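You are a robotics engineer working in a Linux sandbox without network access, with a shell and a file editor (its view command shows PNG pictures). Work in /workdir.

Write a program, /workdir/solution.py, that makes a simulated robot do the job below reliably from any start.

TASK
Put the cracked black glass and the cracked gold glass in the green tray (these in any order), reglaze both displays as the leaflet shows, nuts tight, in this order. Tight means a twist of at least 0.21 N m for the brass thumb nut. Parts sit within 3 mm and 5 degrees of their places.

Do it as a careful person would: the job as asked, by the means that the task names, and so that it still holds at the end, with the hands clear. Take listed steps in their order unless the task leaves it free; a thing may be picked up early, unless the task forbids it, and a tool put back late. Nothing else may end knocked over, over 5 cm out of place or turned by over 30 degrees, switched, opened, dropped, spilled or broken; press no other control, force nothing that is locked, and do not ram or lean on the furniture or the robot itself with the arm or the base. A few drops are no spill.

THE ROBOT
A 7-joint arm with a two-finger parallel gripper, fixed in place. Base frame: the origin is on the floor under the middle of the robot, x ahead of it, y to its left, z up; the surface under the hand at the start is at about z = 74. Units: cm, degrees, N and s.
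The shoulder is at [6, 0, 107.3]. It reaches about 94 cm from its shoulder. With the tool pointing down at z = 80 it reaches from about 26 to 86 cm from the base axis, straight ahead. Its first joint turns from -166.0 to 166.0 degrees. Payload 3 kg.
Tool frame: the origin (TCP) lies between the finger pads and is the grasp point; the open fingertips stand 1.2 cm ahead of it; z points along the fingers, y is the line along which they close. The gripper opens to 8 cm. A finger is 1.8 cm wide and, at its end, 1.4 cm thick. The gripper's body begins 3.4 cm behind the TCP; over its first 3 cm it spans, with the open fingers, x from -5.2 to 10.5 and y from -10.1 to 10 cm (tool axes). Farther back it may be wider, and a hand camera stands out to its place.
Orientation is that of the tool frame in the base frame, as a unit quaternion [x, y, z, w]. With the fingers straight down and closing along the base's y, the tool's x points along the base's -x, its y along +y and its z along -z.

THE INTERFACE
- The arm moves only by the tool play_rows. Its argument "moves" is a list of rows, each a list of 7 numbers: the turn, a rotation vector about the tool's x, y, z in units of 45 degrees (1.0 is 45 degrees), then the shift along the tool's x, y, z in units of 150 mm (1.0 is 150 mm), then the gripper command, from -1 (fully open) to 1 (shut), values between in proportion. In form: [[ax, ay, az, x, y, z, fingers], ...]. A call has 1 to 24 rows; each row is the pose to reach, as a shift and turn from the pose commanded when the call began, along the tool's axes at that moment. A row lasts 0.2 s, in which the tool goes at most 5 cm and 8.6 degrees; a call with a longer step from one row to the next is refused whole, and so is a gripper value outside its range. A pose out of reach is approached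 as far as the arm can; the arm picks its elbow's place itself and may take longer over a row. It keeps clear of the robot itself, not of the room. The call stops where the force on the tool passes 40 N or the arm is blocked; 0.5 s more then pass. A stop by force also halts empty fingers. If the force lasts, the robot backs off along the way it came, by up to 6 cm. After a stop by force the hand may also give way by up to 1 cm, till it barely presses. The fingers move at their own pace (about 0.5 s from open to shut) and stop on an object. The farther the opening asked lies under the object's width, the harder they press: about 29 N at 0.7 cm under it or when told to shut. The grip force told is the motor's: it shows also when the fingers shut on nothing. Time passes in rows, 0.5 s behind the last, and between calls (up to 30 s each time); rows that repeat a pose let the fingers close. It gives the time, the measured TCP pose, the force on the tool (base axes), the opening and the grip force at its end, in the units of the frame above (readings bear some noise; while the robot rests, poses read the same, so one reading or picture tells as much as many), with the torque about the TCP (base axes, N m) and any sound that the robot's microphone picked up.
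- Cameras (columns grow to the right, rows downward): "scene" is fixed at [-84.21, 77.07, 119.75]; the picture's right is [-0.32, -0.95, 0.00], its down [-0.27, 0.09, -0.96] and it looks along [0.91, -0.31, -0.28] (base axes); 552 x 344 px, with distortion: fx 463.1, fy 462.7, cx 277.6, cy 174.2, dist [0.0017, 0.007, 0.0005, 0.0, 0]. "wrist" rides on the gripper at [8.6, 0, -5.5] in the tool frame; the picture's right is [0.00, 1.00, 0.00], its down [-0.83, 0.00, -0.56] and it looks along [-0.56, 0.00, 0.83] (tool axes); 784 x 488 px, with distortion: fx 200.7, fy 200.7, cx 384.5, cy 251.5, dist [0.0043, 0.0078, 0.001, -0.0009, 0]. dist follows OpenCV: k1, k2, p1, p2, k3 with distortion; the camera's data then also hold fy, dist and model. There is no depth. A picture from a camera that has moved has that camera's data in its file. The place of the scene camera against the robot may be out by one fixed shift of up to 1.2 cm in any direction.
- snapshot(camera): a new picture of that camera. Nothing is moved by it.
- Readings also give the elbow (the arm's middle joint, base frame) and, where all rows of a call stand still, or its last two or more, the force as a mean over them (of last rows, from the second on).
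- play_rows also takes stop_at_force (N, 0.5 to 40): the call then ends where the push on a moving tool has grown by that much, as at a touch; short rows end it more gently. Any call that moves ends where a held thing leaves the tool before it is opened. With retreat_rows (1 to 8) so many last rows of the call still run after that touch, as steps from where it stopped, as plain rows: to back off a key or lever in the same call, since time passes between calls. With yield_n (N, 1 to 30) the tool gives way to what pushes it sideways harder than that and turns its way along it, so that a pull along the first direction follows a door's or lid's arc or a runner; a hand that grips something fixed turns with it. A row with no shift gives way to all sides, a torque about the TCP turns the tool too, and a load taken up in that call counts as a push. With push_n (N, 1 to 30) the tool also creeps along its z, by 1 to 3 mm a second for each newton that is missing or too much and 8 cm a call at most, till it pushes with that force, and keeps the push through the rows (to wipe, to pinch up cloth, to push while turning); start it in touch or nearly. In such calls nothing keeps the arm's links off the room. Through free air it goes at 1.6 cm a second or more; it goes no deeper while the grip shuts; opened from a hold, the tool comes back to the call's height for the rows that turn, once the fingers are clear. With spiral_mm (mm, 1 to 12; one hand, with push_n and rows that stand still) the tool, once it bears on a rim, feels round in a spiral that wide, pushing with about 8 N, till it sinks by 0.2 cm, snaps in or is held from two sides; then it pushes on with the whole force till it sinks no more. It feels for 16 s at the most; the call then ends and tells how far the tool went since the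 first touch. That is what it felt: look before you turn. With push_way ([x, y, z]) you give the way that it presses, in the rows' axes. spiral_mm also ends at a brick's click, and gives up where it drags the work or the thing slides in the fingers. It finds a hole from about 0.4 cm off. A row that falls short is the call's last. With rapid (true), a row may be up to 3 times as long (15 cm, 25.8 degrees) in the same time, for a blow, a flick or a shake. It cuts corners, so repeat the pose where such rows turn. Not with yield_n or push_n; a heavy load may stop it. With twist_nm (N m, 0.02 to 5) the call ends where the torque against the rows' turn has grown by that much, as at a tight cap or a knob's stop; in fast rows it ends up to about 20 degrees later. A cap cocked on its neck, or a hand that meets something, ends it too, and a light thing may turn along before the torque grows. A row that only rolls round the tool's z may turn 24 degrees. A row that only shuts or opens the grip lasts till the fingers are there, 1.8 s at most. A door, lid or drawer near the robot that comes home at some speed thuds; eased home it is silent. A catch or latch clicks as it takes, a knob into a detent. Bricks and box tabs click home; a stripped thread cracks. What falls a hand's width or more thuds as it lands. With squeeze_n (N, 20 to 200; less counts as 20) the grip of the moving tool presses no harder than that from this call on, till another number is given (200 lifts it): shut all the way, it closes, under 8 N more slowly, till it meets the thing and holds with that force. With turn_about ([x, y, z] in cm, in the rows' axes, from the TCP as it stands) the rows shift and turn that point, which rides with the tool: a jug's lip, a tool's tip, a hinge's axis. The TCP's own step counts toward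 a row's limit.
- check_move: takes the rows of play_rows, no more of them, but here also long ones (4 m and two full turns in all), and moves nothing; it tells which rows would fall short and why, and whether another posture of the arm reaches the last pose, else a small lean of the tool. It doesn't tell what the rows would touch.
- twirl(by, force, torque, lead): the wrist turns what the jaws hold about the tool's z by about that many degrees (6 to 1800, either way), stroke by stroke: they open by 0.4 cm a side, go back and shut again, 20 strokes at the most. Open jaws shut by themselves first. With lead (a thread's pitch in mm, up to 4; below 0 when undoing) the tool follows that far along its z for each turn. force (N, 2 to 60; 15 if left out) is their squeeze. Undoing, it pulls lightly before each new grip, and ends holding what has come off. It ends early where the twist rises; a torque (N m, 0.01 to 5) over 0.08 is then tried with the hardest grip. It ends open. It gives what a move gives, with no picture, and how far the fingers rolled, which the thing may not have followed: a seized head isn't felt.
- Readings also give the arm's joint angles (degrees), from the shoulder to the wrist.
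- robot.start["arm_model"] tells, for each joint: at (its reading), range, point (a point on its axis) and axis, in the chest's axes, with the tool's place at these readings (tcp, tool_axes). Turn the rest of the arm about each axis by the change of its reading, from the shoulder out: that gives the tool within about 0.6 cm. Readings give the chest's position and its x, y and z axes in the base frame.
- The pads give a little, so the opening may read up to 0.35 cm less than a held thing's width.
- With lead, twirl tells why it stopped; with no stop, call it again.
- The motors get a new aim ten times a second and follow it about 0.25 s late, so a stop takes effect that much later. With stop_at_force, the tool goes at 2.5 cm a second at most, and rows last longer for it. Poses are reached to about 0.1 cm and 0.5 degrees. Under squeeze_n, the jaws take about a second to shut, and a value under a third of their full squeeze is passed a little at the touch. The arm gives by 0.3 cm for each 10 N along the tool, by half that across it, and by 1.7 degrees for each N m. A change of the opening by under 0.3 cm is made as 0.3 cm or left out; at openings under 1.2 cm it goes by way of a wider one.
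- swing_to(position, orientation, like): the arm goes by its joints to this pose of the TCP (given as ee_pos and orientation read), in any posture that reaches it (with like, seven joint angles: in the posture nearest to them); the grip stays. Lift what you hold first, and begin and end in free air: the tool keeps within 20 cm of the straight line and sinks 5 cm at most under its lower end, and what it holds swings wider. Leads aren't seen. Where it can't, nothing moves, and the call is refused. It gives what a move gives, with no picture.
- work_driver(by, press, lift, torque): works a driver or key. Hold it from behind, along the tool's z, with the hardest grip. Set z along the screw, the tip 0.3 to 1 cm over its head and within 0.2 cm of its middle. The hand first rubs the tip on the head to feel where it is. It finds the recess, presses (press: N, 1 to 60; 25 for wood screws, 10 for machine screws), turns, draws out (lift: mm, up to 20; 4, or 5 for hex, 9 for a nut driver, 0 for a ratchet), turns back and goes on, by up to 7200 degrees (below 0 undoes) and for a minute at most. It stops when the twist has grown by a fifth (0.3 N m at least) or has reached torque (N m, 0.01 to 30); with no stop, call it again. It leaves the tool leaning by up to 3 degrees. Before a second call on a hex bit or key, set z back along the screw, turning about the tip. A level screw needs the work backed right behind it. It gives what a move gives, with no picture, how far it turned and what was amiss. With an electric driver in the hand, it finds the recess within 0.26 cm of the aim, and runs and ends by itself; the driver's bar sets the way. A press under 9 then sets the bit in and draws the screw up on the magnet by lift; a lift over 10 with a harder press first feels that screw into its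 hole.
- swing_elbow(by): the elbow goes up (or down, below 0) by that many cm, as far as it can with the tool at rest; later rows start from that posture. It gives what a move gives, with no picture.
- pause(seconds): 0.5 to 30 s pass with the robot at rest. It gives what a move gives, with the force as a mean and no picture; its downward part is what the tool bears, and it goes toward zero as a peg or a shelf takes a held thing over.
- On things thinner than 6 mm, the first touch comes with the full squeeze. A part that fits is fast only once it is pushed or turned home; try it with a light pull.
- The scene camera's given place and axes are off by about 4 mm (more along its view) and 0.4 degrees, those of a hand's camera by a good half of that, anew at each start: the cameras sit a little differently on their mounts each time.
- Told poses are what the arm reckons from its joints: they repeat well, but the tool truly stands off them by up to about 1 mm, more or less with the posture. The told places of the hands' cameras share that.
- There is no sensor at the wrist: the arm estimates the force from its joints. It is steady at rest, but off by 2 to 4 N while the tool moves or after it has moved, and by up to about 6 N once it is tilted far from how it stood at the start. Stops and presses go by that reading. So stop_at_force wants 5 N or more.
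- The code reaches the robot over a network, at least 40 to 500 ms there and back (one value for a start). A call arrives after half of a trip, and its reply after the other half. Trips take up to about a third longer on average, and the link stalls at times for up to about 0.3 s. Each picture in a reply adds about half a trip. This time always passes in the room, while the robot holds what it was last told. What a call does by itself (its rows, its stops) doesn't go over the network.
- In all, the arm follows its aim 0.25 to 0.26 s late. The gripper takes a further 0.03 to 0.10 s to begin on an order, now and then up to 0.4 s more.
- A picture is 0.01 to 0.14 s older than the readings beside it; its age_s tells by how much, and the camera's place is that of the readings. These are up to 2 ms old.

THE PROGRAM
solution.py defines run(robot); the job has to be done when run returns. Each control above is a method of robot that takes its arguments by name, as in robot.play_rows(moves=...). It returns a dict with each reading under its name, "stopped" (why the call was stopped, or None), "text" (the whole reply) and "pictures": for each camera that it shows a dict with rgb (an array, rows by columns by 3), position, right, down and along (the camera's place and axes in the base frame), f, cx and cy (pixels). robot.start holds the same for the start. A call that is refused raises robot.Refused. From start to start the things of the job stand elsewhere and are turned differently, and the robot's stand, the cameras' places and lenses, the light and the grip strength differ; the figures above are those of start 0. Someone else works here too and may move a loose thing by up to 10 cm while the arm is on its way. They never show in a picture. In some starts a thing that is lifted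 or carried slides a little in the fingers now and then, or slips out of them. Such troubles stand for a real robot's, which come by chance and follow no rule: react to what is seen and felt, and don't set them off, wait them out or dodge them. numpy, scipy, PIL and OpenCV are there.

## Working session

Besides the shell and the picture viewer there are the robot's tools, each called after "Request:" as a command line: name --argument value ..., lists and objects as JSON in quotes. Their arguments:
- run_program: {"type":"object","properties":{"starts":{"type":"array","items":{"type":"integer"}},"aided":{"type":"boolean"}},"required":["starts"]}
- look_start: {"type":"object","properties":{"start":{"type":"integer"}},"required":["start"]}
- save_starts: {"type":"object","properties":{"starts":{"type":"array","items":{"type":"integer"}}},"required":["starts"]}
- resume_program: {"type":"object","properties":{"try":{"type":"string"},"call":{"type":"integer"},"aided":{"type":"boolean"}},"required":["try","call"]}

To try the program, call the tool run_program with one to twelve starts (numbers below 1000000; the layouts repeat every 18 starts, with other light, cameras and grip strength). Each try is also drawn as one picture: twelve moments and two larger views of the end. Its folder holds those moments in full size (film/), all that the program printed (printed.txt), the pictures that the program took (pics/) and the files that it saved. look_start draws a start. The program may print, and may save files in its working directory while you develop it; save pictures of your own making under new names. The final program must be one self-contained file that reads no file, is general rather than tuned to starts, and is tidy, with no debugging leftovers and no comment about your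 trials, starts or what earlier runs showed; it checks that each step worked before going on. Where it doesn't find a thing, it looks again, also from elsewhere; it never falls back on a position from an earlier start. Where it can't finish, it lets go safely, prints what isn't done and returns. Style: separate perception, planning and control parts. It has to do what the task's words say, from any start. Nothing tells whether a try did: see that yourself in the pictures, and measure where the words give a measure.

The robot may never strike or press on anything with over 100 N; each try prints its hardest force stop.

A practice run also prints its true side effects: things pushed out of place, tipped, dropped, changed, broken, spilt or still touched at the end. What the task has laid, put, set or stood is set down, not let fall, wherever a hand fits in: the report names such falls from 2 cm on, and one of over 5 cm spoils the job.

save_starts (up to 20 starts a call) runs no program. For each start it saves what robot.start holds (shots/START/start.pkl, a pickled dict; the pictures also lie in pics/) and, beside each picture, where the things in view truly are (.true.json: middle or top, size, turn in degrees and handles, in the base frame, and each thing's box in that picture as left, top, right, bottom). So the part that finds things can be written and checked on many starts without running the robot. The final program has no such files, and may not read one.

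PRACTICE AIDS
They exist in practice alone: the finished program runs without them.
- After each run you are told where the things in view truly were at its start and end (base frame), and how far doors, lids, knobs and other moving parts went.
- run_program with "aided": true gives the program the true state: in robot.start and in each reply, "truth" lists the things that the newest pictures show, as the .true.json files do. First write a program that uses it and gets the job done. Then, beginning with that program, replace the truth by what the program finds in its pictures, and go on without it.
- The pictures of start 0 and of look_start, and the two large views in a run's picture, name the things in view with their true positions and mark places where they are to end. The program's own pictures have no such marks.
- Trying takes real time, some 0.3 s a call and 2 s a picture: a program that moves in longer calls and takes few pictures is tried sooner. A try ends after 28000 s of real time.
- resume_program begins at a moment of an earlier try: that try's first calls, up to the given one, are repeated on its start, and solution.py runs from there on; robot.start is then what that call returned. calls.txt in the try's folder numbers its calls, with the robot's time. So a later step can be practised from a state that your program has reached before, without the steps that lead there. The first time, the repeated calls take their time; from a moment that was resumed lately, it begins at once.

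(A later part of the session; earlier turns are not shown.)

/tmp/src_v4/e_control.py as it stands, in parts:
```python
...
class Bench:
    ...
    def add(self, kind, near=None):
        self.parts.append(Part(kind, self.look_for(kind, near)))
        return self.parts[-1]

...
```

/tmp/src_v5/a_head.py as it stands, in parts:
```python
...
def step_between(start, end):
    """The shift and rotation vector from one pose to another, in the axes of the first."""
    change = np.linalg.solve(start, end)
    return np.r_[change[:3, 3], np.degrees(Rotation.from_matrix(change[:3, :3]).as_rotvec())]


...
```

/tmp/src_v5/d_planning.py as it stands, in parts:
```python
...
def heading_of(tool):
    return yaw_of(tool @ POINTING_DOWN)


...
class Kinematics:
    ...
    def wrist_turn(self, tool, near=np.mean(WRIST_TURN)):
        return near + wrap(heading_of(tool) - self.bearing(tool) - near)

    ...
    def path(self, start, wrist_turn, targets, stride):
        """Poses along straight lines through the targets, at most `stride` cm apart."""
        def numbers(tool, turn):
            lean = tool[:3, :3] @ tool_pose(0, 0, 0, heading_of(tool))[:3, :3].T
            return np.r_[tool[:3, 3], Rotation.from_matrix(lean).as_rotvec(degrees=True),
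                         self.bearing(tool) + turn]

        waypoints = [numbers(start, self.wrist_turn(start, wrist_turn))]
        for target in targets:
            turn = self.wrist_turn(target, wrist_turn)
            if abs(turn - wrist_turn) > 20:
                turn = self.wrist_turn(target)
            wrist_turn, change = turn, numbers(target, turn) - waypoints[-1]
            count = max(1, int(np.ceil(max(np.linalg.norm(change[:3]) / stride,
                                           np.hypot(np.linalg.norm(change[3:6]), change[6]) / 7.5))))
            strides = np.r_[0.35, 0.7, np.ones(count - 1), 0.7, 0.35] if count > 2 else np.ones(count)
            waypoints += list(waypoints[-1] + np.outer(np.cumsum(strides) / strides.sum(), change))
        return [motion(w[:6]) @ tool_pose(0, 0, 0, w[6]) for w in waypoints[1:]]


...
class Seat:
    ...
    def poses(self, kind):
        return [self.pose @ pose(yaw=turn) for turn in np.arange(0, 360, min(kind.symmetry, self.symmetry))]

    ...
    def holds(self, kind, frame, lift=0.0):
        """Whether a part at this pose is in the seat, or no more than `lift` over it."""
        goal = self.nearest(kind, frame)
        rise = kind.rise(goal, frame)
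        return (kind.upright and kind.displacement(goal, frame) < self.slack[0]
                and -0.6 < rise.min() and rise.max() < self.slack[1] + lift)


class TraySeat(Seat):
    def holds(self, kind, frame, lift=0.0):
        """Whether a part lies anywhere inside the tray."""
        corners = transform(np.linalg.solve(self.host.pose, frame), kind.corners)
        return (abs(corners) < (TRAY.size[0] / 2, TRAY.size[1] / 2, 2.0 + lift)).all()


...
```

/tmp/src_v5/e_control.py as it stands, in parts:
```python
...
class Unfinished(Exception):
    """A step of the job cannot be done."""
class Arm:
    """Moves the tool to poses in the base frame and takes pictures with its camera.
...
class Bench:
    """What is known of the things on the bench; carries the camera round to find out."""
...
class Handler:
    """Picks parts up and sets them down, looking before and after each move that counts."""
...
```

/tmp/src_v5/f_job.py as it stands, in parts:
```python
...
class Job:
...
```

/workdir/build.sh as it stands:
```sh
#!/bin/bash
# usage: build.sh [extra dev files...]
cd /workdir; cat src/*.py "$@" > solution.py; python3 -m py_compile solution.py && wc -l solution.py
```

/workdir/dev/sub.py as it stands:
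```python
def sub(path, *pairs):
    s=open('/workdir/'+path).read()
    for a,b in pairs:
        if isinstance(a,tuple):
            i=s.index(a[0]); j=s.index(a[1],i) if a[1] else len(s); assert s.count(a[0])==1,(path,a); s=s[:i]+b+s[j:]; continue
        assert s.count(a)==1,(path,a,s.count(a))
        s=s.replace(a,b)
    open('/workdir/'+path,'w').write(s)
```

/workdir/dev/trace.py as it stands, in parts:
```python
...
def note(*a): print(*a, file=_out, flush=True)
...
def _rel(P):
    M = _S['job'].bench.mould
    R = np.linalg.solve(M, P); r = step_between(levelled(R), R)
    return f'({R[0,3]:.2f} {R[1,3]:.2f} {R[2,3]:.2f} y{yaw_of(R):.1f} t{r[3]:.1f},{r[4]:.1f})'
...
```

```bash
cd /workdir && grep -n "" runs/047_start408/trace.txt | cut -c1-170 | sed -n '1,6p;/orange press pad at/,$p' | grep -v RESISTS | head -90; grep -B4 -A6 SHORT runs/047_start409/trace.txt | cut -c1-220
```

```text
1:start
2:mould [42.7  44.25 76.04] -45.04 cal [-0.01  0.06 -0.27 -0.18  0.02  0.05  0.43  0.49 -0.2   0.  ]
3:  #28 take_stock   (0.00 25.96 -2.00 y-0.0 t0.0,-0.0) m0.00 moved 0.04/0.0
4:  #28 take_stock   (-83.00 25.88 -2.00 y-0.1 t0.0,0.0) m0.00 moved 0.12/0.1
5:stock tray glass glass pad pad glass display bar bar nut glass display leaflets (0.00 25.96 -2.00 y-0.0 t0.0,-0.0) (-83.00 25.88 -2.00 y-0.1 t0.0,0.0)
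6:  locate green tray
81:orange press pad at (-41.63 -6.79 0.50 y165.8 t0.0,-0.0) t=413.6 #236
82:  #239 refresh      (-41.65 -6.78 0.44 y165.7 t0.0,-0.0) m1.00 moved 0.06/0.1 err[0.07 0.03]
83:  grasp h-90 [ 0.  -2.  -0.5] lean 0 open 7.0
84:  #242 refresh      (-41.65 -6.77 0.44 y165.8 t0.1,-0.0) m0.98 moved 0.06/0.1 err[0.07 0.03]
85:  #247 measure_hold (4.18 -0.07 3.42 y179.9 t-3.0,-0.4) m1.00 moved 0.08/2.8 err[0.   0.05] hold[2.01 0.02 0.77]
86:  #250 measure_hold (4.24 -0.06 2.01 y-179.7 t-0.4,0.0) m1.00 moved 0.01/0.1 err[-0.05  0.01] hold[2.01 0.02 0.77]
87:  #255 measure_hold (4.25 -0.00 1.74 y-179.9 t-0.0,-0.0) m1.00 moved 0.01/0.2 err[ 0.   -0.06] hold[2.   0.02 0.77]
88:  #258 check        (4.25 -0.02 1.00 y-179.9 t-0.6,0.1) m1.00 moved 0.02/0.6 err[-0.01 -0.07]
89:orange press pad at (-41.50 11.00 0.50 y0.6 t0.0,0.0) t=450.2 #258
90:  #262 refresh      (-41.51 11.04 0.44 y1.1 t-0.0,0.0) m1.00 moved 0.07/0.4 err[0.07 0.02]
91:  grasp h-90 [ 0.  -3.7 -0.5] lean 6 open 7.0
92:  #268 refresh      (-41.51 11.04 0.44 y1.1 t-0.0,-0.0) m1.00 moved 0.06/0.0 err[0.08 0.03]
93:  #274 measure_hold (-4.18 -0.08 3.39 y-180.0 t-0.1,0.2) m1.00 moved 0.04/0.3 err[-0.01 -0.04] hold[3.78 0.02 1.1 ]
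94:  #277 measure_hold (-4.23 -0.02 2.08 y-179.8 t0.1,-0.0) m1.00 moved 0.01/0.3 err[-0.01  0.03] hold[3.78 0.02 1.1 ]
95:  #282 measure_hold (-4.21 -0.03 1.82 y-179.8 t-0.1,-0.1) m0.99 moved 0.01/0.2 err[0.   0.01] hold[3.78 0.02 1.09]
96:  #285 check        (-4.18 0.00 0.98 y-179.8 t-0.7,0.2) m0.99 moved 0.04/0.6 err[0.04 0.02]
97:  LOOK_FOR clear press plate #285
98:   found (26.03 13.23 -1.96 y168.0 t0.0,0.1) m0.65 up=True TRUTH (25.98 13.20 -0.34 y-12.0) tilt 0
99:clear press plate at (26.03 13.23 -2.00 y168.0 t0.0,0.0) t=624.3 #327
100:  #330 refresh      (26.02 13.27 -2.02 y167.7 t0.1,0.0) m0.70 moved 0.04/0.3 err[0.07 0.02]
101:  grasp h-120 [-0.  -0.   1.5] lean 0 open 4.2
102:  #337 refresh      (26.02 13.25 -1.98 y167.7 t0.2,0.1) m0.71 moved 0.02/0.2 err[0.06 0.  ]
103:  #341 measure_hold (-0.01 -0.01 5.61 y179.9 t0.3,-0.3) m0.71 moved 0.02/0.2 err[-0.02 -0.05] hold[-0.02  0.    2.65]
104:  #344 measure_hold (-0.03 -0.02 3.90 y179.9 t0.0,0.0) m0.70 moved 0.00/0.0 err[ 0.06 -0.04] hold[-0.02  0.    2.65]
105:  #347 measure_hold (-0.03 0.04 1.47 y179.8 t0.2,-0.1) m0.79 moved 0.01/0.2 err[0.01 0.  ] hold[-0.01  0.01  2.65]
106:  #350 check        (-0.04 0.08 1.42 y179.8 t0.4,0.1) m0.74 moved 0.05/0.2 err[0.02 0.04]
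107:  locate bonding mould
108:  #354 locate       (0.03 0.01 0.02 y0.0 t0.2,-0.0) m0.79 moved 0.04/0.2 err[ 0.02 -0.07]
109:   same
110:brass thumb nut at (12.10 -21.01 -2.00 y23.9 t0.0,0.0) t=673.7 #354
111:  #357 refresh      (12.14 -21.02 -2.02 y24.6 t-0.0,-0.0) m0.94 moved 0.04/0.7 err[0.   0.01]
112:  #357 refresh_flip (12.08 -20.70 -1.98 y24.0 t0.0,-0.0) m0.56 moved 0.32/0.1 err[0.19 0.28]
113:  grasp h75 [0.   0.   0.25] lean 0 open 4.3
114:  #363 refresh      (12.12 -20.99 -2.04 y25.6 t-0.0,-0.0) m0.92 moved 0.05/1.0 err[0.01 0.04]
115:  #363 refresh_flip (12.06 -20.60 -1.98 y25.2 t-0.0,0.0) m0.37 moved 0.42/0.6 err[0.25 0.36]
116:  #367 measure_hold (9.86 -0.02 5.59 y30.4 t-0.5,0.4) m0.94 moved 0.01/0.8 err[ 0.05 -0.03] hold[-0.03  0.    1.46]
117:  #370 measure_hold (9.88 0.03 3.94 y30.4 t-0.2,-0.2) m0.94 moved 0.00/0.6 err[ 0.   -0.02] hold[-0.03  0.    1.46]
118:  #375 measure_hold (9.81 -0.01 3.18 y30.9 t-0.1,-0.3) m0.90 moved 0.00/1.0 err[0.02 0.01] hold[-0.03  0.    1.46]
119:  #378 check        (9.79 0.12 2.92 y32.3 t-0.9,-0.6) m1.00 moved 0.26/1.6 err[0.1  0.01]
120:  locate bonding mould
121:  #382 locate       (-0.02 -0.01 0.00 y0.1 t0.2,0.0) m0.75 moved 0.03/0.2 err[-0.03 -0.04]
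122:   same
123:  LOOK_FOR brass thumb nut #382
124:   found (17.12 -12.15 -2.11 y6.7 t0.7,-0.1) m0.76 up=True TRUTH (17.16 -12.19 -1.34 y97.0) tilt 0
125:brass thumb nut at (17.12 -12.15 -2.00 y6.7 t0.0,0.0) t=748.6 #394
126:  #397 refresh      (17.09 -12.21 -2.01 y6.3 t-0.0,-0.0) m0.97 moved 0.07/0.3 err[-0.07  0.04]
127:  #397 refresh_flip (16.98 -11.86 -1.98 y6.8 t0.0,-0.0) m0.47 moved 0.32/0.1 err[0.1  0.35]
128:  grasp h90 [-0.    0.    0.25] lean 0 open 4.3
129:  #403 refresh      (17.08 -12.19 -2.03 y5.8 t-0.0,-0.0) m0.93 moved 0.03/0.5 err[-0.06  0.05]
130:  #403 refresh_flip (17.06 -11.77 -1.99 y6.1 t-0.0,0.0) m0.36 moved 0.44/0.2 err[0.22 0.36]
131:  #408 measure_hold (-9.77 0.00 5.66 y29.9 t-0.9,-0.2) m0.61 moved 0.03/1.1 err[-0.01 -0.03] hold[ 0.02 -0.    1.51]
132:  #411 measure_hold (-9.80 -0.06 3.96 y29.8 t-0.8,0.1) m0.76 moved 0.01/0.7 err[ 0.03 -0.05] hold[ 0.03 -0.    1.52]
133:  #416 measure_hold (-9.75 -0.02 3.14 y29.3 t-0.6,0.0) m0.70 moved 0.01/0.9 err[-0.01 -0.06] hold[0.04 0.   1.52]
134:  #419 check        (-9.86 0.05 2.96 y28.5 t0.3,0.7) m0.83 moved 0.23/1.4 err[-0.04  0.06]
135:  locate bonding mould
136:  #424 locate       (0.02 -0.00 -0.00 y-0.0 t0.2,0.0) m0.73 moved 0.02/0.2 err[ 0.01 -0.06]
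137:   same
138:  #431 gap 0.73 (9.79 0.00 2.98 y7.9 t-0.0,-0.1)
139:  #432 twirl 900 rolled 900.0 strokes 6 z80.4 q7 97.6 t864.8 
140:  #441 gap 0.43 (9.79 -0.00 2.68 y9.5 t-0.0,-0.1)
141:  #442 twirl 900 rolled 900.0 strokes 6 z80.06 q7 97.2 t934.3 
142:  #450 gap 0.09 (9.79 -0.01 2.34 y3.8 t0.0,-0.1)
143:  #451 twirl 127 rolled 127.0 strokes 2 z79.99 q7 51.8 t958.9 
144:  #457 gap 0.06 (9.79 -0.01 2.31 y-0.2 t0.0,-0.0)
145:  locate bonding mould
146:  #462 locate       (-0.00 0.01 -0.00 y0.0 t0.2,0.0) m0.74 moved 0.01/0.2 err[ 0.01 -0.04]
147:   same
148:  #469 gap 0.77 (-9.80 -0.02 3.02 y-0.5 t0.1,-0.0)
149:  #470 twirl 900 rolled 900.0 strokes 6 z80.35 q7 103.2 t1045.7 
150:  #479 gap 0.47 (-9.80 -0.01 2.72 y17.4 t0.0,-0.0)
151:  #480 twirl 900 rolled 900.0 strokes 6 z80.11 q7 104.6 t1115.2 
152:  #489 gap 0.10 (-9.80 -0.01 2.35 y18.1 t0.0,-0.1)
153:  #490 twirl 152 rolled 152.0 strokes 2 z79.94 q7 79.7 t1141.5 
154:  #498 gap 0.11 (-9.81 -0.01 2.36 y16.2 t0.0,-0.0)
155:  #499 twirl 186 rolled 186.0 strokes 2 z80.01 q7 109.7 t1166.0 
156:  #507 gap -0.01 (-9.80 -0.01 2.24 y16.1 t0.0,-0.0)
157:  #514 gap 0.10 (-9.80 -0.01 2.35 y14.7 t0.1,-0.0)
158:  #515 twirl 150 rolled 85.0 strokes 3 z80.05 q7 38.0 t1208.2 the twist at the wrist rose to the torque asked for
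159:  #520 gap -0.00 (-9.81 -0.02 2.25 y14.0 t0.1,-0.0)
161:  locate bonding mould
162:  #541 locate       (0.02 -0.02 -0.00 y0.1 t0.0,0.0) m0.62 moved 0.03/0.1 err[-0.01 -0.08]
163:   same
164:  #548 gap 0.06 (9.80 -0.00 2.31 y16.1 t-0.0,-0.0)
165:  #549 twirl 150 rolled 150.0 strokes 2 z79.98 q7 72.8 t1269.5 
  #447 gap 0.53 (-9.80 -0.01 2.78 y1.3 t0.1,-0.0)
  #448 twirl 900 rolled 900.0 strokes 6 z80.2 q7 62.0 t944.0 
  #455 gap 0.25 (-9.80 -0.01 2.50 y0.8 t0.1,-0.0)
  #456 twirl 569 rolled 569.0 strokes 4 z80.17 q7 90.8 t989.4 
  #459 SHORT travel<go_to<straddle er); short by 0.1 cm and 4.0 degrees)
joints allow a turn about the tool's z of: [360.0, 0.0]
chest position: [0.01, 0.01, 107.3]
chest axes: [[1.0, -0.0001, 0.0], [0.0001, 1.0, 0.0], [0.0, 0.0, 1.0]]
  #465 gap -0.02 (-9.81 -0.01 2.23 y15.6 t0.0,-0.1)
  #472 gap 0.12 (-9.80 -0.02 2.37 y14.7 t0.1,-0.0)
  #473 twirl 150 rolled 17.0 strokes 2 z80.1 q7 -87.2 t1036.1 the twist at the wrist rose to the torque asked for
```

```bash
cd /workdir && ls runs/047_start409 && sed -n 455,466p runs/047_start409/calls.txt | cut -c1-260
cat > dev/drop.py <<'EOF'


# ---- dev: lets parts go on their way, to practise the recovery ----
DROP_CHANCE = 0.5; SKIP_TIGHTEN = True; MAX_FINDS = 9
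_rng = np.random.default_rng(); _D = dict(k=None, done=set(), finds=0)
_gt = Bench.go_to
def go_to(s, target):
    load = s.load
    if sys._getframe(1).f_code.co_name == 'carry' and load and id(load) not in _D['done']:
        _D['done'].add(id(load))
        if _rng.random() < DROP_CHANCE:
            _D['k'] = int(_rng.integers(1, 15)); r = _gt(s, target)
            if _D['k'] is not None: _D['k'] = 0; s.arm.play([s.arm.aim] * 3)
            _S['job'].handler.holds(load); note(f'  LET FALL #{_S["robot"].n} at {_rel(load.pose)}')
            return r
    return _gt(s, target)
Bench.go_to = go_to
_pl = Arm.play
def play(s, poses, **o):
    k = _D['k']
    if k is None: return _pl(s, poses, **o)
    if k + 2 > len(poses) or k + 2 > 24:
        _D['k'] = max(k - len(poses) + 2, 0); return _pl(s, poses, **o)
    _D['k'] = None; f = 1 - 2 * s.asked_opening / 8; g = max(-1, f - 2 * 2.2 / 8)
    rows = [[*map(float, t[3:] / 45), *map(float, t[:3] / 15), float(f if i < k else g)] for i, t in enumerate(step_between(s.aim, p) for p in poses[:k + 2])]
    s.reading = s.robot.play_rows(moves=rows); s.aim = s.tool; _pl(s, [s.aim] * 3); return 'dropped'
Arm.play = play
_fa = Bench.find_again
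def find_again(s, part):
    _D['finds'] += 1
    if _D['finds'] > MAX_FINDS: raise Unfinished('too many finds')
    return _fa(s, part)
Bench.find_again = find_again
_tr = Handler.transfer
def transfer(s, part, seat):
    _D['finds'] = 0
    try: return _tr(s, part, seat)
    except Unfinished as e:
        note('  FAILED', e); raise
Handler.transfer = transfer
_tn = Job.tighten_nuts
Job.tighten_nuts = lambda s: None if SKIP_TIGHTEN else _tn(s)
EOF
./build.sh dev/trace.py dev/drop.py
```

```text
calls.txt
film
film.png
log.pkl
moves.pkl
pics
printed.txt
solution.py
trace.txt
455 957.9 s play_rows
456 989.4 s twirl
457 990.7 s play_rows
458 996.1 s play_rows
459 1001.6 s play_rows
460 1001.8 s snapshot
461 1007.4 s play_rows
462 1008.3 s play_rows
463 1010.0 s play_rows
464 1011.6 s play_rows
465 1013.1 s play_rows
466 1014.4 s play_rows
1874 solution.py
```

```bash
cd /workdir && cat > /tmp/a.py <<'EOF'
import pickle,glob,numpy as np
exec(open('/workdir/src/a_head.py').read()); exec(open('/workdir/src/b_parts.py').read());exec(open('/workdir/src/c_perception.py').read());exec(open('/workdir/src/d_planning.py').read())
np.set_printoptions(precision=2,suppress=True)
M=pickle.load(open('runs/047_start409/moves.pkl','rb'))
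for n,c,a,t,e,r in M:
    if 455<c<464: print(n,c,a[:3,3],round(heading_of(a),1),'->',t[:3,3],round(heading_of(t),1),'end',e[:3,3],round(heading_of(e),1),r)
E={}
for f in glob.glob('runs/047_*/moves.pkl'):
    for n,c,a,t,e,r in pickle.load(open(f,'rb')):
        if not r: E.setdefault(n,[]).append(step_between(t,e))
for n,v in E.items(): v=np.array(v); print(n,len(v),v.std(0),abs(v).max(0))
EOF
python3 /tmp/a.py; grep -h "twirl" runs/047_*/trace.txt | awk '{for(i=1;i<=NF;i++) if($i=="q7") print $(i+1)}' | sort -n | awk '{a[NR]=$1} END{print a[1],a[2],a[3],a[int(NR/2)],a[NR-2],a[NR-1],a[NR]}'
```

```text
travel 459 [51.44 16.01 80.17] -119.8 -> [51.51 15.89 82.76] 89.2 end [51.44 16.13 82.66] -138.5 the arm fell short
settle 462 [51.44 16.13 82.66] -138.5 -> [51.51 15.89 80.43] 89.2 end [51.45 15.88 80.49] 89.0 None
settle 463 [51.45 15.88 80.49] 89.0 -> [51.51 15.89 80.43] 89.2 end [51.45 15.87 80.45] 89.0 None
find_mould 12 [0.01 0.01 0.   0.   0.   0.03] [0.02 0.03 0.   0.   0.   0.11]
travel 1334 [0.04 0.04 0.04 0.15 0.15 0.17] [0.22 0.45 0.28 0.46 0.46 0.62]
pick 161 [0.04 0.03 0.03 0.15 0.14 0.16] [0.1  0.12 0.1  0.41 0.36 0.45]
settle 1334 [0.03 0.03 0.03 0.16 0.15 0.17] [0.1  0.09 0.1  0.52 0.48 0.45]
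lower 520 [0.03 0.03 0.03 0.15 0.15 0.16] [0.1  0.09 0.17 0.51 0.53 0.44]
lift 340 [0.03 0.03 0.04 0.04 0.06 0.06] [0.08 0.24 0.18 0.35 0.57 0.57]
hover 168 [0.03 0.03 0.03 0.15 0.17 0.16] [0.1  0.09 0.09 0.41 0.39 0.48]
lead_in 16 [0.05 0.03 0.05 0.15 0.2  0.15] [0.12 0.08 0.12 0.27 0.5  0.22]
-87.2 -82.8 -72.3 76.0 105.4 109.7 113.0
```

```bash
cd /workdir && cat > /tmp/e1.py <<'EOF'
exec(open('/workdir/dev/sub.py').read())
sub('src/d_planning.py',
("""        waypoints = [numbers(start, self.wrist_turn(start, wrist_turn))]
""","""        wrist_turn = self.wrist_turn(start, wrist_turn)
        waypoints = [numbers(start, wrist_turn)]
"""))
EOF
python3 /tmp/e1.py && ./build.sh dev/trace.py dev/drop.py
```

```text
1875 solution.py
```

Request:
run_program --starts '[500,501,502,503,504,505,506,507,508,509,510,511]' --aided true

```text
start 500: the program ran to its end; ended at 1028 s after 539 calls; force stops 0; side effects: none; picture: runs/048_start500/film.png
truly, at the start (base frame, cm): cracked black glass middle [18.1, 50.8, 76.8], turned -43.0 degrees; scrap top [31.6, 60.0, 74.4], turned -45.0 degrees; cracked gold glass middle [24.8, 44.6, 76.8], turned -43.0 degrees; bare display middle [17.0, 49.6, 76.6], turned -43.0 degrees; new white glass middle [56.5, 16.8, 76.6], turned -25.0 degrees; orange press pad middle [9.5, 61.0, 76.7], turned -18.0 degrees; black guide bar middle [51.0, 53.1, 74.7], turned -4.0 degrees; bare display middle [23.7, 43.4, 76.6], turned -43.0 degrees; new white glass middle [64.8, 12.9, 76.6], turned -25.0 degrees; orange press pad middle [21.0, 71.0, 76.7], turned -50.0 degrees; black guide bar middle [28.5, 28.9, 74.7], turned 130.0 degrees; clear press plate middle [71.1, 29.1, 75.7], turned -44.0 degrees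; brass thumb nut middle [55.5, 3.4, 74.7], turned 28.0 degrees; brass thumb nut middle [37.8, 14.8, 74.7], turned -63.0 degrees; bonding mould middle [42.7, 37.2, 76.8], turned -45.0 degrees; new glass rest middle [60.7, 14.9, 75.2], turned -25.0 degrees
truly, at the end (base frame, cm): cracked black glass middle [30.5, 61.1, 74.7], turned -45.0 degrees; scrap top [31.6, 60.0, 74.4], turned -45.0 degrees; cracked gold glass middle [32.6, 59.0, 74.5], turned -45.0 degrees; new white glass middle [45.7, 34.2, 76.9], turned -45.0 degrees; orange press pad middle [39.7, 40.2, 77.2], turned -45.0 degrees; black guide bar middle [47.2, 41.7, 76.7], turned 135.0 degrees; new white glass middle [39.7, 40.2, 76.9], turned -45.0 degrees; orange press pad middle [45.7, 34.1, 77.2], turned -45.0 degrees; black guide bar middle [38.2, 32.7, 76.7], turned -45.0 degrees; clear press plate middle [42.7, 37.1, 79.2], turned -45.0 degrees; brass thumb nut middle [35.8, 44.1, 79.8], turned -176.0 degrees; brass thumb nut middle [49.6, 30.3, 79.8], turned -58.0 degrees; bonding mould middle [42.7, 37.2, 76.8], turned -45.0 degrees; display rest middle [20.4, 46.5, 75.2], turned -43.0 degrees; green tray middle [31.6, 60.0, 75.2], turned -45.0 degrees; press pad rest middle [21.0, 71.0, 75.2], turned -50.0 degrees
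Both displays are reglazed and the nuts are tight.

start 501: the program ran to its end; ended at 1102 s after 629 calls; force stops 0; side effects: none; picture: runs/048_start501/film.png
truly, at the start (base frame, cm): cracked black glass middle [21.6, 59.1, 76.8], turned -47.0 degrees; scrap top [37.6, 66.3, 74.4], turned -45.0 degrees; cracked gold glass middle [27.9, 52.3, 76.8], turned -47.0 degrees; bare display middle [20.4, 58.0, 76.6], turned -47.0 degrees; new white glass middle [53.7, 23.0, 76.6], turned -45.0 degrees; orange press pad middle [16.5, 67.9, 76.7], turned -51.0 degrees; black guide bar middle [62.9, 50.5, 74.7], turned -43.0 degrees; bare display middle [26.7, 51.3, 76.6], turned -47.0 degrees; new white glass middle [60.3, 16.5, 76.6], turned -45.0 degrees; orange press pad middle [31.0, 83.2, 76.7], turned -42.0 degrees; black guide bar middle [38.9, 33.4, 74.7], turned 120.0 degrees; clear press plate middle [77.3, 31.6, 75.7], turned -96.0 degrees; brass thumb nut middle [68.7, 14.7, 74.7], turned 112.0 degrees; brass thumb nut middle [66.9, 7.9, 74.7], turned -60.0 degrees; new glass rest middle [57.0, 19.8, 75.2], turned -45.0 degrees; bonding mould middle [49.8, 44.3, 76.8], turned -45.0 degrees
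truly, at the end (base frame, cm): cracked black glass middle [38.6, 65.3, 74.7], turned -44.0 degrees; scrap top [37.6, 66.3, 74.4], turned -45.0 degrees; cracked gold glass middle [36.6, 67.4, 74.5], turned -45.0 degrees; new white glass middle [52.7, 41.3, 76.9], turned -45.0 degrees; orange press pad middle [52.7, 41.4, 77.2], turned -44.0 degrees; black guide bar middle [54.3, 48.8, 76.7], turned -45.0 degrees; new white glass middle [46.8, 47.3, 76.9], turned -45.0 degrees; orange press pad middle [46.8, 47.3, 77.2], turned 136.0 degrees; black guide bar middle [45.3, 39.7, 76.7], turned -45.0 degrees; clear press plate middle [49.8, 44.3, 79.2], turned -45.0 degrees; brass thumb nut middle [56.7, 37.4, 79.8], turned -150.0 degrees; brass thumb nut middle [42.8, 51.2, 79.8], turned 87.0 degrees; bonding mould middle [49.8, 44.3, 76.8], turned -45.0 degrees; green tray middle [37.6, 66.3, 75.2], turned -45.0 degrees; display rest middle [23.6, 54.6, 75.2], turned -47.0 degrees; leaflet middle [67.1, 72.1, 87.3], turned -37.0 degrees
Both displays are reglazed and the nuts are tight.

start 502: the program ran to its end; ended at 1179 s after 628 calls; force stops 0; side effects: none; picture: runs/048_start502/film.png
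truly, at the start (base frame, cm): cracked black glass middle [9.5, 57.2, 76.8], turned -50.0 degrees; scrap top [25.2, 69.7, 74.4], turned -43.0 degrees; cracked gold glass middle [15.4, 50.1, 76.8], turned -50.0 degrees; bare display middle [8.3, 56.2, 76.6], turned -50.0 degrees; new white glass middle [40.8, 21.0, 76.6], turned -31.0 degrees; orange press pad middle [-0.4, 61.9, 76.7], turned -36.0 degrees; black guide bar middle [49.5, 56.3, 74.7], turned 109.0 degrees; bare display middle [14.2, 49.1, 76.6], turned -50.0 degrees; new white glass middle [48.7, 16.3, 76.6], turned -31.0 degrees; orange press pad middle [9.3, 75.3, 76.7], turned -71.0 degrees; black guide bar middle [28.9, 32.3, 74.7], turned 140.0 degrees; clear press plate middle [61.4, 31.6, 75.7], turned -45.0 degrees; brass thumb nut middle [57.0, 13.2, 74.7], turned -40.0 degrees; brass thumb nut middle [52.6, 9.0, 74.7], turned 116.0 degrees; display rest middle [11.3, 52.6, 75.2], turned -50.0 degrees; press pad rest middle [-0.4, 61.9, 75.2], turned -36.0 degrees
truly, at the end (base frame, cm): cracked black glass middle [24.0, 70.8, 74.7], turned -43.0 degrees; scrap top [25.2, 69.7, 74.4], turned -43.0 degrees; cracked gold glass middle [25.7, 69.2, 74.5], turned -43.0 degrees; new white glass middle [38.7, 41.3, 76.9], turned -45.0 degrees; orange press pad middle [38.6, 41.2, 77.2], turned -45.0 degrees; black guide bar middle [40.2, 48.8, 76.7], turned -45.0 degrees; bare display middle [38.6, 41.4, 76.7], turned -45.0 degrees; new white glass middle [32.7, 47.3, 76.9], turned -45.0 degrees; orange press pad middle [32.7, 47.2, 77.2], turned 136.0 degrees; black guide bar middle [31.2, 39.7, 76.7], turned 135.0 degrees; clear press plate middle [35.7, 44.2, 79.2], turned -45.0 degrees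; brass thumb nut middle [42.6, 37.3, 79.8], turned 115.0 degrees; brass thumb nut middle [28.7, 51.2, 79.8], turned -94.0 degrees; bonding mould middle [35.6, 44.3, 76.8], turned -45.0 degrees; display rest middle [11.2, 52.8, 75.2], turned -50.0 degrees; green tray middle [25.2, 69.7, 75.2], turned -43.0 degrees
Both displays are reglazed and the nuts are tight.

start 503: the program ran to its end; ended at 721 s after 393 calls; force stops 0; side effects: none; picture: runs/048_start503/film.png
truly, at the start (base frame, cm): cracked black glass middle [14.9, 58.5, 76.8], turned -42.0 degrees; scrap top [31.6, 67.1, 74.4], turned -45.0 degrees; cracked gold glass middle [21.7, 52.3, 76.8], turned -42.0 degrees; bare display middle [13.8, 57.3, 76.6], turned -42.0 degrees; new white glass middle [48.6, 24.2, 76.6], turned -45.0 degrees; orange press pad middle [6.1, 64.1, 76.7], turned -53.0 degrees; black guide bar middle [57.3, 54.0, 74.7], turned -68.0 degrees; bare display middle [20.6, 51.2, 76.6], turned -42.0 degrees; new white glass middle [55.2, 17.7, 76.6], turned -45.0 degrees; orange press pad middle [24.9, 81.3, 76.7], turned -32.0 degrees; black guide bar middle [35.1, 32.1, 74.7], turned 136.0 degrees; clear press plate middle [68.6, 33.0, 75.7], turned 90.0 degrees; brass thumb nut middle [42.8, 15.5, 74.7], turned 99.0 degrees; brass thumb nut middle [62.3, 10.6, 74.7], turned 27.0 degrees; new glass rest middle [51.9, 20.9, 75.2], turned -45.0 degrees; bonding mould middle [42.7, 44.3, 76.8], turned -45.0 degrees
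truly, at the end (base frame, cm): cracked black glass middle [30.6, 68.2, 74.7], turned -45.0 degrees; scrap top [31.6, 67.1, 74.4], turned -45.0 degrees; cracked gold glass middle [32.8, 66.1, 74.5], turned -45.0 degrees; bare display middle [39.8, 47.3, 76.7], turned -45.0 degrees; new white glass middle [46.8, 28.9, 75.3], turned 133.0 degrees; orange press pad middle [6.1, 64.1, 76.7], turned -53.0 degrees; black guide bar middle [47.3, 48.8, 76.7], turned -45.0 degrees; bare display middle [45.8, 41.3, 76.7], turned -45.0 degrees; new white glass middle [55.2, 17.7, 76.6], turned -45.0 degrees; orange press pad middle [24.9, 81.3, 76.7], turned -32.0 degrees; black guide bar middle [38.2, 39.7, 76.7], turned 135.0 degrees; clear press plate middle [68.6, 33.0, 75.7], turned 90.0 degrees; brass thumb nut middle [42.8, 15.5, 74.7], turned 99.0 degrees; brass thumb nut middle [62.3, 10.6, 74.7], turned 27.0 degrees; bonding mould middle [42.7, 44.3, 76.8], turned -45.0 degrees; new glass rest middle [51.9, 20.9, 75.2], turned -45.0 degrees
Stopped: too many finds. Not done: lay the new glasses; lay the press pads; set the press plate over the studs; put the nuts on the studs; tighten the nuts.

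start 504: the program ran to its end; ended at 1072 s after 534 calls; force stops 3, the hardest at 49 N; side effects: none; picture: runs/048_start504/film.png
truly, at the start (base frame, cm): cracked black glass middle [14.1, 47.9, 76.8], turned -59.0 degrees; scrap top [30.2, 59.8, 74.4], turned 132.0 degrees; cracked gold glass middle [18.8, 40.0, 76.8], turned -59.0 degrees; bare display middle [12.8, 47.1, 76.6], turned -59.0 degrees; new white glass middle [45.7, 15.6, 76.6], turned -53.0 degrees; orange press pad middle [6.9, 56.6, 76.7], turned -20.0 degrees; black guide bar middle [54.4, 40.1, 74.7], turned -30.0 degrees; bare display middle [17.5, 39.2, 76.6], turned -59.0 degrees; new white glass middle [51.3, 8.3, 76.6], turned -53.0 degrees; orange press pad middle [18.6, 67.9, 76.7], turned -56.0 degrees; black guide bar middle [28.2, 21.6, 74.7], turned -55.0 degrees; clear press plate middle [69.1, 22.5, 75.7], turned -36.0 degrees; brass thumb nut middle [65.1, 8.4, 74.7], turned 166.0 degrees; brass thumb nut middle [57.5, -3.8, 74.7], turned 20.0 degrees; new glass rest middle [48.5, 12.0, 75.2], turned -53.0 degrees; bonding mould middle [39.2, 33.7, 76.8], turned -45.0 degrees
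truly, at the end (base frame, cm): cracked black glass middle [31.2, 58.7, 74.7], turned -47.0 degrees; scrap top [30.2, 59.8, 74.4], turned 132.0 degrees; cracked gold glass middle [29.2, 60.9, 74.5], turned -48.0 degrees; bare display middle [36.2, 36.7, 76.7], turned -45.0 degrees; new white glass middle [42.2, 30.8, 76.9], turned -44.0 degrees; orange press pad middle [6.9, 56.6, 76.7], turned -20.0 degrees; black guide bar middle [43.7, 38.3, 76.7], turned -45.0 degrees; bare display middle [42.2, 30.7, 76.7], turned -45.0 degrees; new white glass middle [59.6, 12.7, 75.1], turned -104.0 degrees; orange press pad middle [18.6, 67.9, 76.7], turned -56.0 degrees; black guide bar middle [34.7, 29.1, 76.7], turned 135.0 degrees; clear press plate middle [70.1, 23.6, 75.7], turned -40.0 degrees; brass thumb nut middle [65.2, 7.9, 74.7], turned 169.0 degrees; brass thumb nut middle [57.5, -3.8, 74.7], turned 20.0 degrees; new glass rest middle [59.7, 12.7, 75.2], turned -104.0 degrees; bonding mould middle [39.2, 33.7, 76.8], turned -45.0 degrees
Stopped: too many finds. Not done: lay the new glasses; lay the press pads; set the press plate over the studs; put the nuts on the studs; tighten the nuts.

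start 505: the program ran to its end; ended at 795 s after 494 calls; force stops 0; side effects: none; picture: runs/048_start505/film.png
truly, at the start (base frame, cm): cracked black glass middle [9.9, 62.6, 76.8], turned -45.0 degrees; scrap top [28.7, 66.5, 74.4], turned -133.0 degrees; cracked gold glass middle [16.4, 56.1, 76.8], turned -45.0 degrees; bare display middle [8.8, 61.4, 76.6], turned -45.0 degrees; new white glass middle [47.6, 29.9, 76.6], turned -46.0 degrees; orange press pad middle [0.5, 68.1, 76.7], turned -51.0 degrees; black guide bar middle [52.3, 57.9, 74.7], turned 118.0 degrees; bare display middle [15.3, 55.0, 76.6], turned -45.0 degrees; new white glass middle [53.9, 23.3, 76.6], turned -46.0 degrees; orange press pad middle [19.1, 83.8, 76.7], turned -35.0 degrees; black guide bar middle [25.6, 36.9, 74.7], turned 133.0 degrees; clear press plate middle [67.1, 36.1, 75.7], turned -25.0 degrees; brass thumb nut middle [51.0, 9.9, 74.7], turned 57.0 degrees; brass thumb nut middle [57.2, 12.9, 74.7], turned 116.0 degrees; new glass rest middle [50.8, 26.6, 75.2], turned -46.0 degrees; bonding mould middle [39.2, 47.8, 76.8], turned -45.0 degrees
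truly, at the end (base frame, cm): cracked black glass middle [27.6, 65.4, 74.7], turned 47.0 degrees; scrap top [28.7, 66.5, 74.4], turned -133.0 degrees; cracked gold glass middle [29.7, 67.5, 74.5], turned 47.0 degrees; bare display middle [36.2, 50.8, 76.7], turned -45.0 degrees; new white glass middle [42.1, 44.8, 76.9], turned -45.0 degrees; orange press pad middle [36.3, 50.8, 77.2], turned -45.0 degrees; black guide bar middle [43.7, 52.4, 76.7], turned -45.0 degrees; new white glass middle [36.3, 50.9, 76.9], turned -45.0 degrees; orange press pad middle [42.2, 44.9, 77.2], turned 135.0 degrees; black guide bar middle [34.7, 43.3, 76.7], turned 135.0 degrees; clear press plate middle [39.2, 47.8, 79.2], turned -45.0 degrees; brass thumb nut middle [32.2, 54.7, 79.8], turned -151.0 degrees; brass thumb nut middle [46.1, 40.9, 79.8], turned -122.0 degrees; bonding mould middle [39.2, 47.8, 76.8], turned -45.0 degrees; green tray middle [28.7, 66.5, 75.2], turned -133.0 degrees; display rest middle [14.2, 59.9, 75.2], turned -54.0 degrees
Both displays are reglazed and the nuts are tight.

start 506: the program ran to its end; ended at 1081 s after 641 calls; force stops 0; side effects: none; picture: runs/048_start506/film.png
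truly, at the start (base frame, cm): cracked black glass middle [6.7, 49.7, 76.8], turned -34.0 degrees; scrap top [27.3, 62.1, 74.4], turned -156.0 degrees; cracked gold glass middle [14.2, 44.5, 76.8], turned -34.0 degrees; bare display middle [5.8, 48.4, 76.6], turned -34.0 degrees; new white glass middle [39.5, 15.4, 76.6], turned -53.0 degrees; orange press pad middle [0.5, 56.5, 76.7], turned -42.0 degrees; black guide bar middle [47.3, 49.5, 74.7], turned -81.0 degrees; bare display middle [13.3, 43.2, 76.6], turned -34.0 degrees; new white glass middle [45.0, 8.1, 76.6], turned -53.0 degrees; orange press pad middle [13.2, 71.5, 76.7], turned -37.0 degrees; black guide bar middle [20.4, 30.3, 74.7], turned -16.0 degrees; clear press plate middle [66.1, 25.9, 75.7], turned 150.0 degrees; brass thumb nut middle [57.7, 16.3, 74.7], turned -131.0 degrees; brass thumb nut middle [50.9, 21.1, 74.7], turned 175.0 degrees; display rest middle [9.5, 45.8, 75.2], turned -34.0 degrees; press pad rest middle [0.5, 56.5, 75.2], turned -42.0 degrees
truly, at the end (base frame, cm): cracked black glass middle [25.9, 61.5, 74.7], turned 24.0 degrees; scrap top [27.4, 62.2, 74.4], turned -156.0 degrees; cracked gold glass middle [28.7, 62.7, 74.5], turned 24.0 degrees; new white glass middle [38.7, 34.2, 76.9], turned -45.0 degrees; orange press pad middle [38.7, 34.2, 77.2], turned -45.0 degrees; black guide bar middle [40.3, 41.7, 76.7], turned 135.0 degrees; new white glass middle [32.8, 40.2, 76.9], turned -45.0 degrees; orange press pad middle [32.7, 40.2, 77.2], turned -45.0 degrees; black guide bar middle [31.2, 32.6, 76.7], turned 135.0 degrees; clear press plate middle [35.7, 37.2, 79.2], turned 135.0 degrees; brass thumb nut middle [28.7, 44.1, 79.8], turned -68.0 degrees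; brass thumb nut middle [42.6, 30.3, 79.8], turned 140.0 degrees; bonding mould middle [35.6, 37.2, 76.8], turned -45.0 degrees; green tray middle [27.4, 62.2, 75.2], turned -156.0 degrees; display rest middle [9.5, 45.8, 75.2], turned -34.0 degrees; press pad rest middle [0.5, 56.5, 75.2], turned -42.0 degrees
Both displays are reglazed and the nuts are tight.

start 507: the program ran to its end; ended at 700 s after 424 calls; force stops 1, the hardest at 40 N; side effects: none; picture: runs/048_start507/film.png
truly, at the start (base frame, cm): cracked black glass middle [38.9, 36.4, 76.8], turned -86.0 degrees; scrap top [66.1, 29.1, 74.4], turned -93.0 degrees; cracked gold glass middle [39.6, 27.2, 76.8], turned -86.0 degrees; bare display middle [37.3, 36.2, 76.6], turned -86.0 degrees; new white glass middle [44.0, -15.2, 76.6], turned -85.0 degrees; orange press pad middle [40.3, 46.1, 76.7], turned -108.0 degrees; black guide bar middle [67.6, 5.7, 74.7], turned -108.0 degrees; bare display middle [38.0, 27.1, 76.6], turned -86.0 degrees; new white glass middle [44.7, -24.4, 76.6], turned -85.0 degrees; orange press pad middle [68.0, 47.1, 76.7], turned -101.0 degrees; black guide bar middle [36.2, 6.2, 74.7], turned 108.0 degrees; clear press plate middle [63.8, -22.3, 75.7], turned 112.0 degrees; brass thumb nut middle [33.0, -27.8, 74.7], turned 129.0 degrees; brass thumb nut middle [32.5, -17.7, 74.7], turned 82.0 degrees; new glass rest middle [44.4, -19.8, 75.2], turned -85.0 degrees; bonding mould middle [51.5, 6.1, 76.8], turned -90.0 degrees
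truly, at the end (base frame, cm): cracked black glass middle [66.2, 27.6, 74.7], turned -93.0 degrees; scrap top [66.1, 29.1, 74.4], turned -93.0 degrees; cracked gold glass middle [66.4, 30.7, 74.5], turned -92.0 degrees; bare display middle [51.5, 10.3, 76.7], turned -90.0 degrees; new white glass middle [51.5, 2.0, 76.9], turned -90.0 degrees; orange press pad middle [40.3, 46.1, 76.7], turned -108.0 degrees; black guide bar middle [58.0, 6.1, 76.7], turned -90.0 degrees; bare display middle [51.6, 1.9, 76.7], turned -90.0 degrees; new white glass middle [49.6, 0.3, 77.4], turned -89.0 degrees; orange press pad middle [68.0, 47.1, 76.7], turned -101.0 degrees; black guide bar middle [45.1, 6.2, 76.7], turned 90.0 degrees; clear press plate middle [63.8, -22.3, 75.7], turned 112.0 degrees; brass thumb nut middle [33.0, -27.8, 74.7], turned 129.0 degrees; brass thumb nut middle [32.5, -17.7, 74.7], turned 82.0 degrees; display rest middle [37.6, 31.7, 75.2], turned -86.0 degrees; press pad rest middle [40.3, 46.1, 75.2], turned -108.0 degrees
Stopped: the new white glass was not found. Not done: lay the new glasses; lay the press pads; set the press plate over the studs; put the nuts on the studs; tighten the nuts.

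start 508: the program ran to its end; ended at 887 s after 428 calls; force stops 0; side effects: none; picture: runs/048_start508/film.png
truly, at the start (base frame, cm): cracked black glass middle [19.1, 62.4, 76.8], turned -46.0 degrees; scrap top [35.1, 70.7, 74.4], turned -45.0 degrees; cracked gold glass middle [25.5, 55.8, 76.8], turned -46.0 degrees; bare display middle [18.0, 61.3, 76.6], turned -46.0 degrees; new white glass middle [53.4, 29.3, 76.6], turned -32.0 degrees; orange press pad middle [8.9, 69.9, 76.7], turned -42.0 degrees; black guide bar middle [53.9, 59.6, 74.7], turned 142.0 degrees; bare display middle [24.4, 54.7, 76.6], turned -46.0 degrees; new white glass middle [61.2, 24.5, 76.6], turned -32.0 degrees; orange press pad middle [21.7, 78.9, 76.7], turned -67.0 degrees; black guide bar middle [32.4, 40.3, 74.7], turned 144.0 degrees; clear press plate middle [75.7, 35.2, 75.7], turned -52.0 degrees; brass thumb nut middle [48.4, 18.9, 74.7], turned 107.0 degrees; brass thumb nut middle [62.4, 7.8, 74.7], turned 105.0 degrees; display rest middle [21.2, 58.0, 75.2], turned -46.0 degrees; press pad rest middle [8.9, 69.9, 75.2], turned -42.0 degrees
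truly, at the end (base frame, cm): cracked black glass middle [34.0, 71.7, 74.7], turned 135.0 degrees; scrap top [35.1, 70.7, 74.4], turned -45.0 degrees; cracked gold glass middle [35.7, 70.2, 74.5], turned -45.0 degrees; bare display middle [43.3, 50.8, 76.7], turned -45.0 degrees; new white glass middle [53.4, 29.3, 76.6], turned -32.0 degrees; orange press pad middle [8.9, 69.9, 76.7], turned -42.0 degrees; black guide bar middle [51.3, 56.5, 75.2], turned 135.0 degrees; bare display middle [49.2, 44.9, 76.7], turned -45.0 degrees; new white glass middle [61.2, 24.5, 76.6], turned -32.0 degrees; orange press pad middle [21.7, 78.9, 76.7], turned -67.0 degrees; black guide bar middle [41.8, 43.3, 76.7], turned 135.0 degrees; clear press plate middle [75.7, 35.2, 75.7], turned -52.0 degrees; brass thumb nut middle [48.4, 18.9, 74.7], turned 107.0 degrees; brass thumb nut middle [62.4, 7.8, 74.7], turned 105.0 degrees; bonding mould middle [46.2, 47.8, 76.8], turned -45.0 degrees; new glass rest middle [57.3, 26.9, 75.2], turned -32.0 degrees
Stopped: too many finds. Not done: set the guide bars on their dowels; lay the new glasses; lay the press pads; set the press plate over the studs; put the nuts on the studs; tighten the nuts.

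start 509: the program ran to its end; ended at 854 s after 535 calls; force stops 0; side effects: none; picture: runs/048_start509/film.png
truly, at the start (base frame, cm): cracked black glass middle [19.2, 53.1, 76.8], turned -51.0 degrees; scrap top [32.1, 63.7, 74.4], turned 51.0 degrees; cracked gold glass middle [25.0, 45.9, 76.8], turned -51.0 degrees; bare display middle [18.0, 52.1, 76.6], turned -51.0 degrees; new white glass middle [56.0, 21.9, 76.6], turned -60.0 degrees; orange press pad middle [11.8, 63.0, 76.7], turned -51.0 degrees; black guide bar middle [65.1, 44.0, 74.7], turned 152.0 degrees; bare display middle [23.8, 44.9, 76.6], turned -51.0 degrees; new white glass middle [60.6, 13.9, 76.6], turned -60.0 degrees; orange press pad middle [20.7, 74.2, 76.7], turned -53.0 degrees; black guide bar middle [39.2, 25.7, 74.7], turned 143.0 degrees; clear press plate middle [79.5, 27.9, 75.7], turned -128.0 degrees; brass thumb nut middle [68.5, 5.9, 74.7], turned -173.0 degrees; brass thumb nut middle [51.8, 8.2, 74.7], turned -101.0 degrees; display rest middle [20.9, 48.5, 75.2], turned -51.0 degrees; press pad rest middle [11.8, 63.0, 75.2], turned -51.0 degrees
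truly, at the end (base frame, cm): cracked black glass middle [31.2, 62.6, 74.7], turned 51.0 degrees; scrap top [32.1, 63.7, 74.4], turned 51.0 degrees; cracked gold glass middle [33.0, 64.9, 74.5], turned 51.0 degrees; bare display middle [43.3, 43.7, 76.7], turned -45.0 degrees; new white glass middle [49.3, 37.8, 76.9], turned -45.0 degrees; orange press pad middle [49.2, 37.8, 77.2], turned -45.0 degrees; black guide bar middle [50.8, 45.3, 76.7], turned -45.0 degrees; new white glass middle [43.4, 43.8, 76.9], turned -45.0 degrees; orange press pad middle [43.3, 43.8, 77.2], turned -45.0 degrees; black guide bar middle [41.7, 36.3, 76.7], turned 135.0 degrees; clear press plate middle [46.3, 40.8, 79.2], turned -45.0 degrees; brass thumb nut middle [39.3, 47.7, 79.8], turned -55.0 degrees; brass thumb nut middle [53.2, 33.8, 79.8], turned 42.0 degrees; bonding mould middle [46.2, 40.8, 76.8], turned -45.0 degrees; green tray middle [32.1, 63.7, 75.2], turned 51.0 degrees; display rest middle [20.9, 48.5, 75.2], turned -51.0 degrees
Both displays are reglazed and the nuts are tight.

start 510: the program ran to its end; ended at 493 s after 247 calls; force stops 0; side effects: none; picture: runs/048_start510/film.png
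truly, at the start (base frame, cm): cracked black glass middle [11.0, 55.9, 76.8], turned -50.0 degrees; scrap top [26.5, 68.5, 74.4], turned -127.0 degrees; cracked gold glass middle [17.0, 48.9, 76.8], turned -50.0 degrees; bare display middle [9.8, 54.8, 76.6], turned -50.0 degrees; new white glass middle [44.2, 21.3, 76.6], turned -49.0 degrees; orange press pad middle [3.0, 65.0, 76.7], turned -17.0 degrees; black guide bar middle [50.0, 52.4, 74.7], turned 154.0 degrees; bare display middle [15.7, 47.8, 76.6], turned -50.0 degrees; new white glass middle [50.3, 14.4, 76.6], turned -49.0 degrees; orange press pad middle [16.8, 83.3, 76.7], turned -32.0 degrees; black guide bar middle [23.6, 33.6, 74.7], turned 138.0 degrees; clear press plate middle [59.4, 31.7, 75.7], turned -45.0 degrees; brass thumb nut middle [56.3, 11.1, 74.7], turned -49.0 degrees; brass thumb nut middle [73.4, 49.0, 74.7], turned 163.0 degrees; bonding mould middle [35.6, 44.3, 76.8], turned -45.0 degrees; display rest middle [12.8, 51.3, 75.2], turned -50.0 degrees
truly, at the end (base frame, cm): cracked black glass middle [25.6, 67.3, 74.7], turned 53.0 degrees; scrap top [26.5, 68.5, 74.4], turned -127.0 degrees; cracked gold glass middle [27.5, 69.7, 74.5], turned 53.0 degrees; bare display middle [13.8, 52.3, 74.4], turned 130.0 degrees; new white glass middle [44.2, 21.3, 76.6], turned -49.0 degrees; orange press pad middle [3.0, 65.0, 76.7], turned -17.0 degrees; black guide bar middle [50.0, 52.4, 74.7], turned 154.0 degrees; bare display middle [38.6, 41.3, 76.7], turned -45.0 degrees; new white glass middle [50.3, 14.4, 76.6], turned -49.0 degrees; orange press pad middle [16.8, 83.3, 76.7], turned -32.0 degrees; black guide bar middle [23.6, 33.6, 74.7], turned 138.0 degrees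; clear press plate middle [59.4, 31.7, 75.7], turned -45.0 degrees; brass thumb nut middle [56.3, 11.1, 74.7], turned -49.0 degrees; brass thumb nut middle [73.4, 49.0, 74.7], turned 163.0 degrees; display rest middle [12.7, 51.4, 75.2], turned -50.0 degrees; bonding mould middle [35.6, 44.3, 76.8], turned -45.0 degrees
Stopped: the bare display was not found. Not done: lay the displays on their beds; set the guide bars on their dowels; lay the new glasses; lay the press pads; set the press plate over the studs; put the nuts on the studs; tighten the nuts.

start 511: the program ran to its end; ended at 1070 s after 498 calls; force stops 0; side effects: none; picture: runs/048_start511/film.png
truly, at the start (base frame, cm): cracked black glass middle [14.8, 49.5, 76.8], turned -44.0 degrees; scrap top [33.2, 60.0, 74.4], turned -36.0 degrees; cracked gold glass middle [21.4, 43.1, 76.8], turned -44.0 degrees; bare display middle [13.7, 48.3, 76.6], turned -44.0 degrees; new white glass middle [42.9, 12.5, 76.6], turned -37.0 degrees; orange press pad middle [2.8, 55.3, 76.7], turned -71.0 degrees; black guide bar middle [49.7, 48.8, 74.7], turned -55.0 degrees; bare display middle [20.3, 42.0, 76.6], turned -44.0 degrees; new white glass middle [50.3, 7.0, 76.6], turned -37.0 degrees; orange press pad middle [19.5, 72.5, 76.7], turned -47.0 degrees; black guide bar middle [24.6, 27.5, 74.7], turned -27.0 degrees; clear press plate middle [65.5, 22.7, 75.7], turned -125.0 degrees; brass thumb nut middle [54.4, -1.8, 74.7], turned 34.0 degrees; brass thumb nut middle [62.0, 3.3, 74.7], turned -77.0 degrees; bonding mould middle [39.2, 33.7, 76.8], turned -45.0 degrees; display rest middle [17.0, 45.2, 75.2], turned -44.0 degrees
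truly, at the end (base frame, cm): cracked black glass middle [32.1, 60.8, 74.7], turned -35.0 degrees; scrap top [33.2, 60.0, 74.4], turned -35.0 degrees; cracked gold glass middle [34.5, 58.2, 74.5], turned -35.0 degrees; bare display middle [27.7, 42.3, 74.1], turned -45.0 degrees; new white glass middle [42.9, 12.5, 76.6], turned -37.0 degrees; orange press pad middle [2.8, 55.3, 76.7], turned -71.0 degrees; black guide bar middle [49.7, 48.8, 74.7], turned -55.0 degrees; bare display middle [42.1, 30.6, 76.7], turned -45.0 degrees; new white glass middle [50.3, 7.0, 76.6], turned -37.0 degrees; orange press pad middle [19.5, 72.5, 76.7], turned -47.0 degrees; black guide bar middle [24.6, 27.5, 74.7], turned -27.0 degrees; clear press plate middle [65.5, 22.7, 75.7], turned -125.0 degrees; brass thumb nut middle [54.4, -1.8, 74.7], turned 34.0 degrees; brass thumb nut middle [62.0, 3.3, 74.7], turned -77.0 degrees; bonding mould middle [39.2, 33.7, 76.8], turned -45.0 degrees; new glass rest middle [46.6, 9.7, 75.2], turned -37.0 degrees
Stopped: too many finds. Not done: lay the displays on their beds; set the guide bars on their dowels; lay the new glasses; lay the press pads; set the press plate over the studs; put the nuts on the studs; tighten the nuts.
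```

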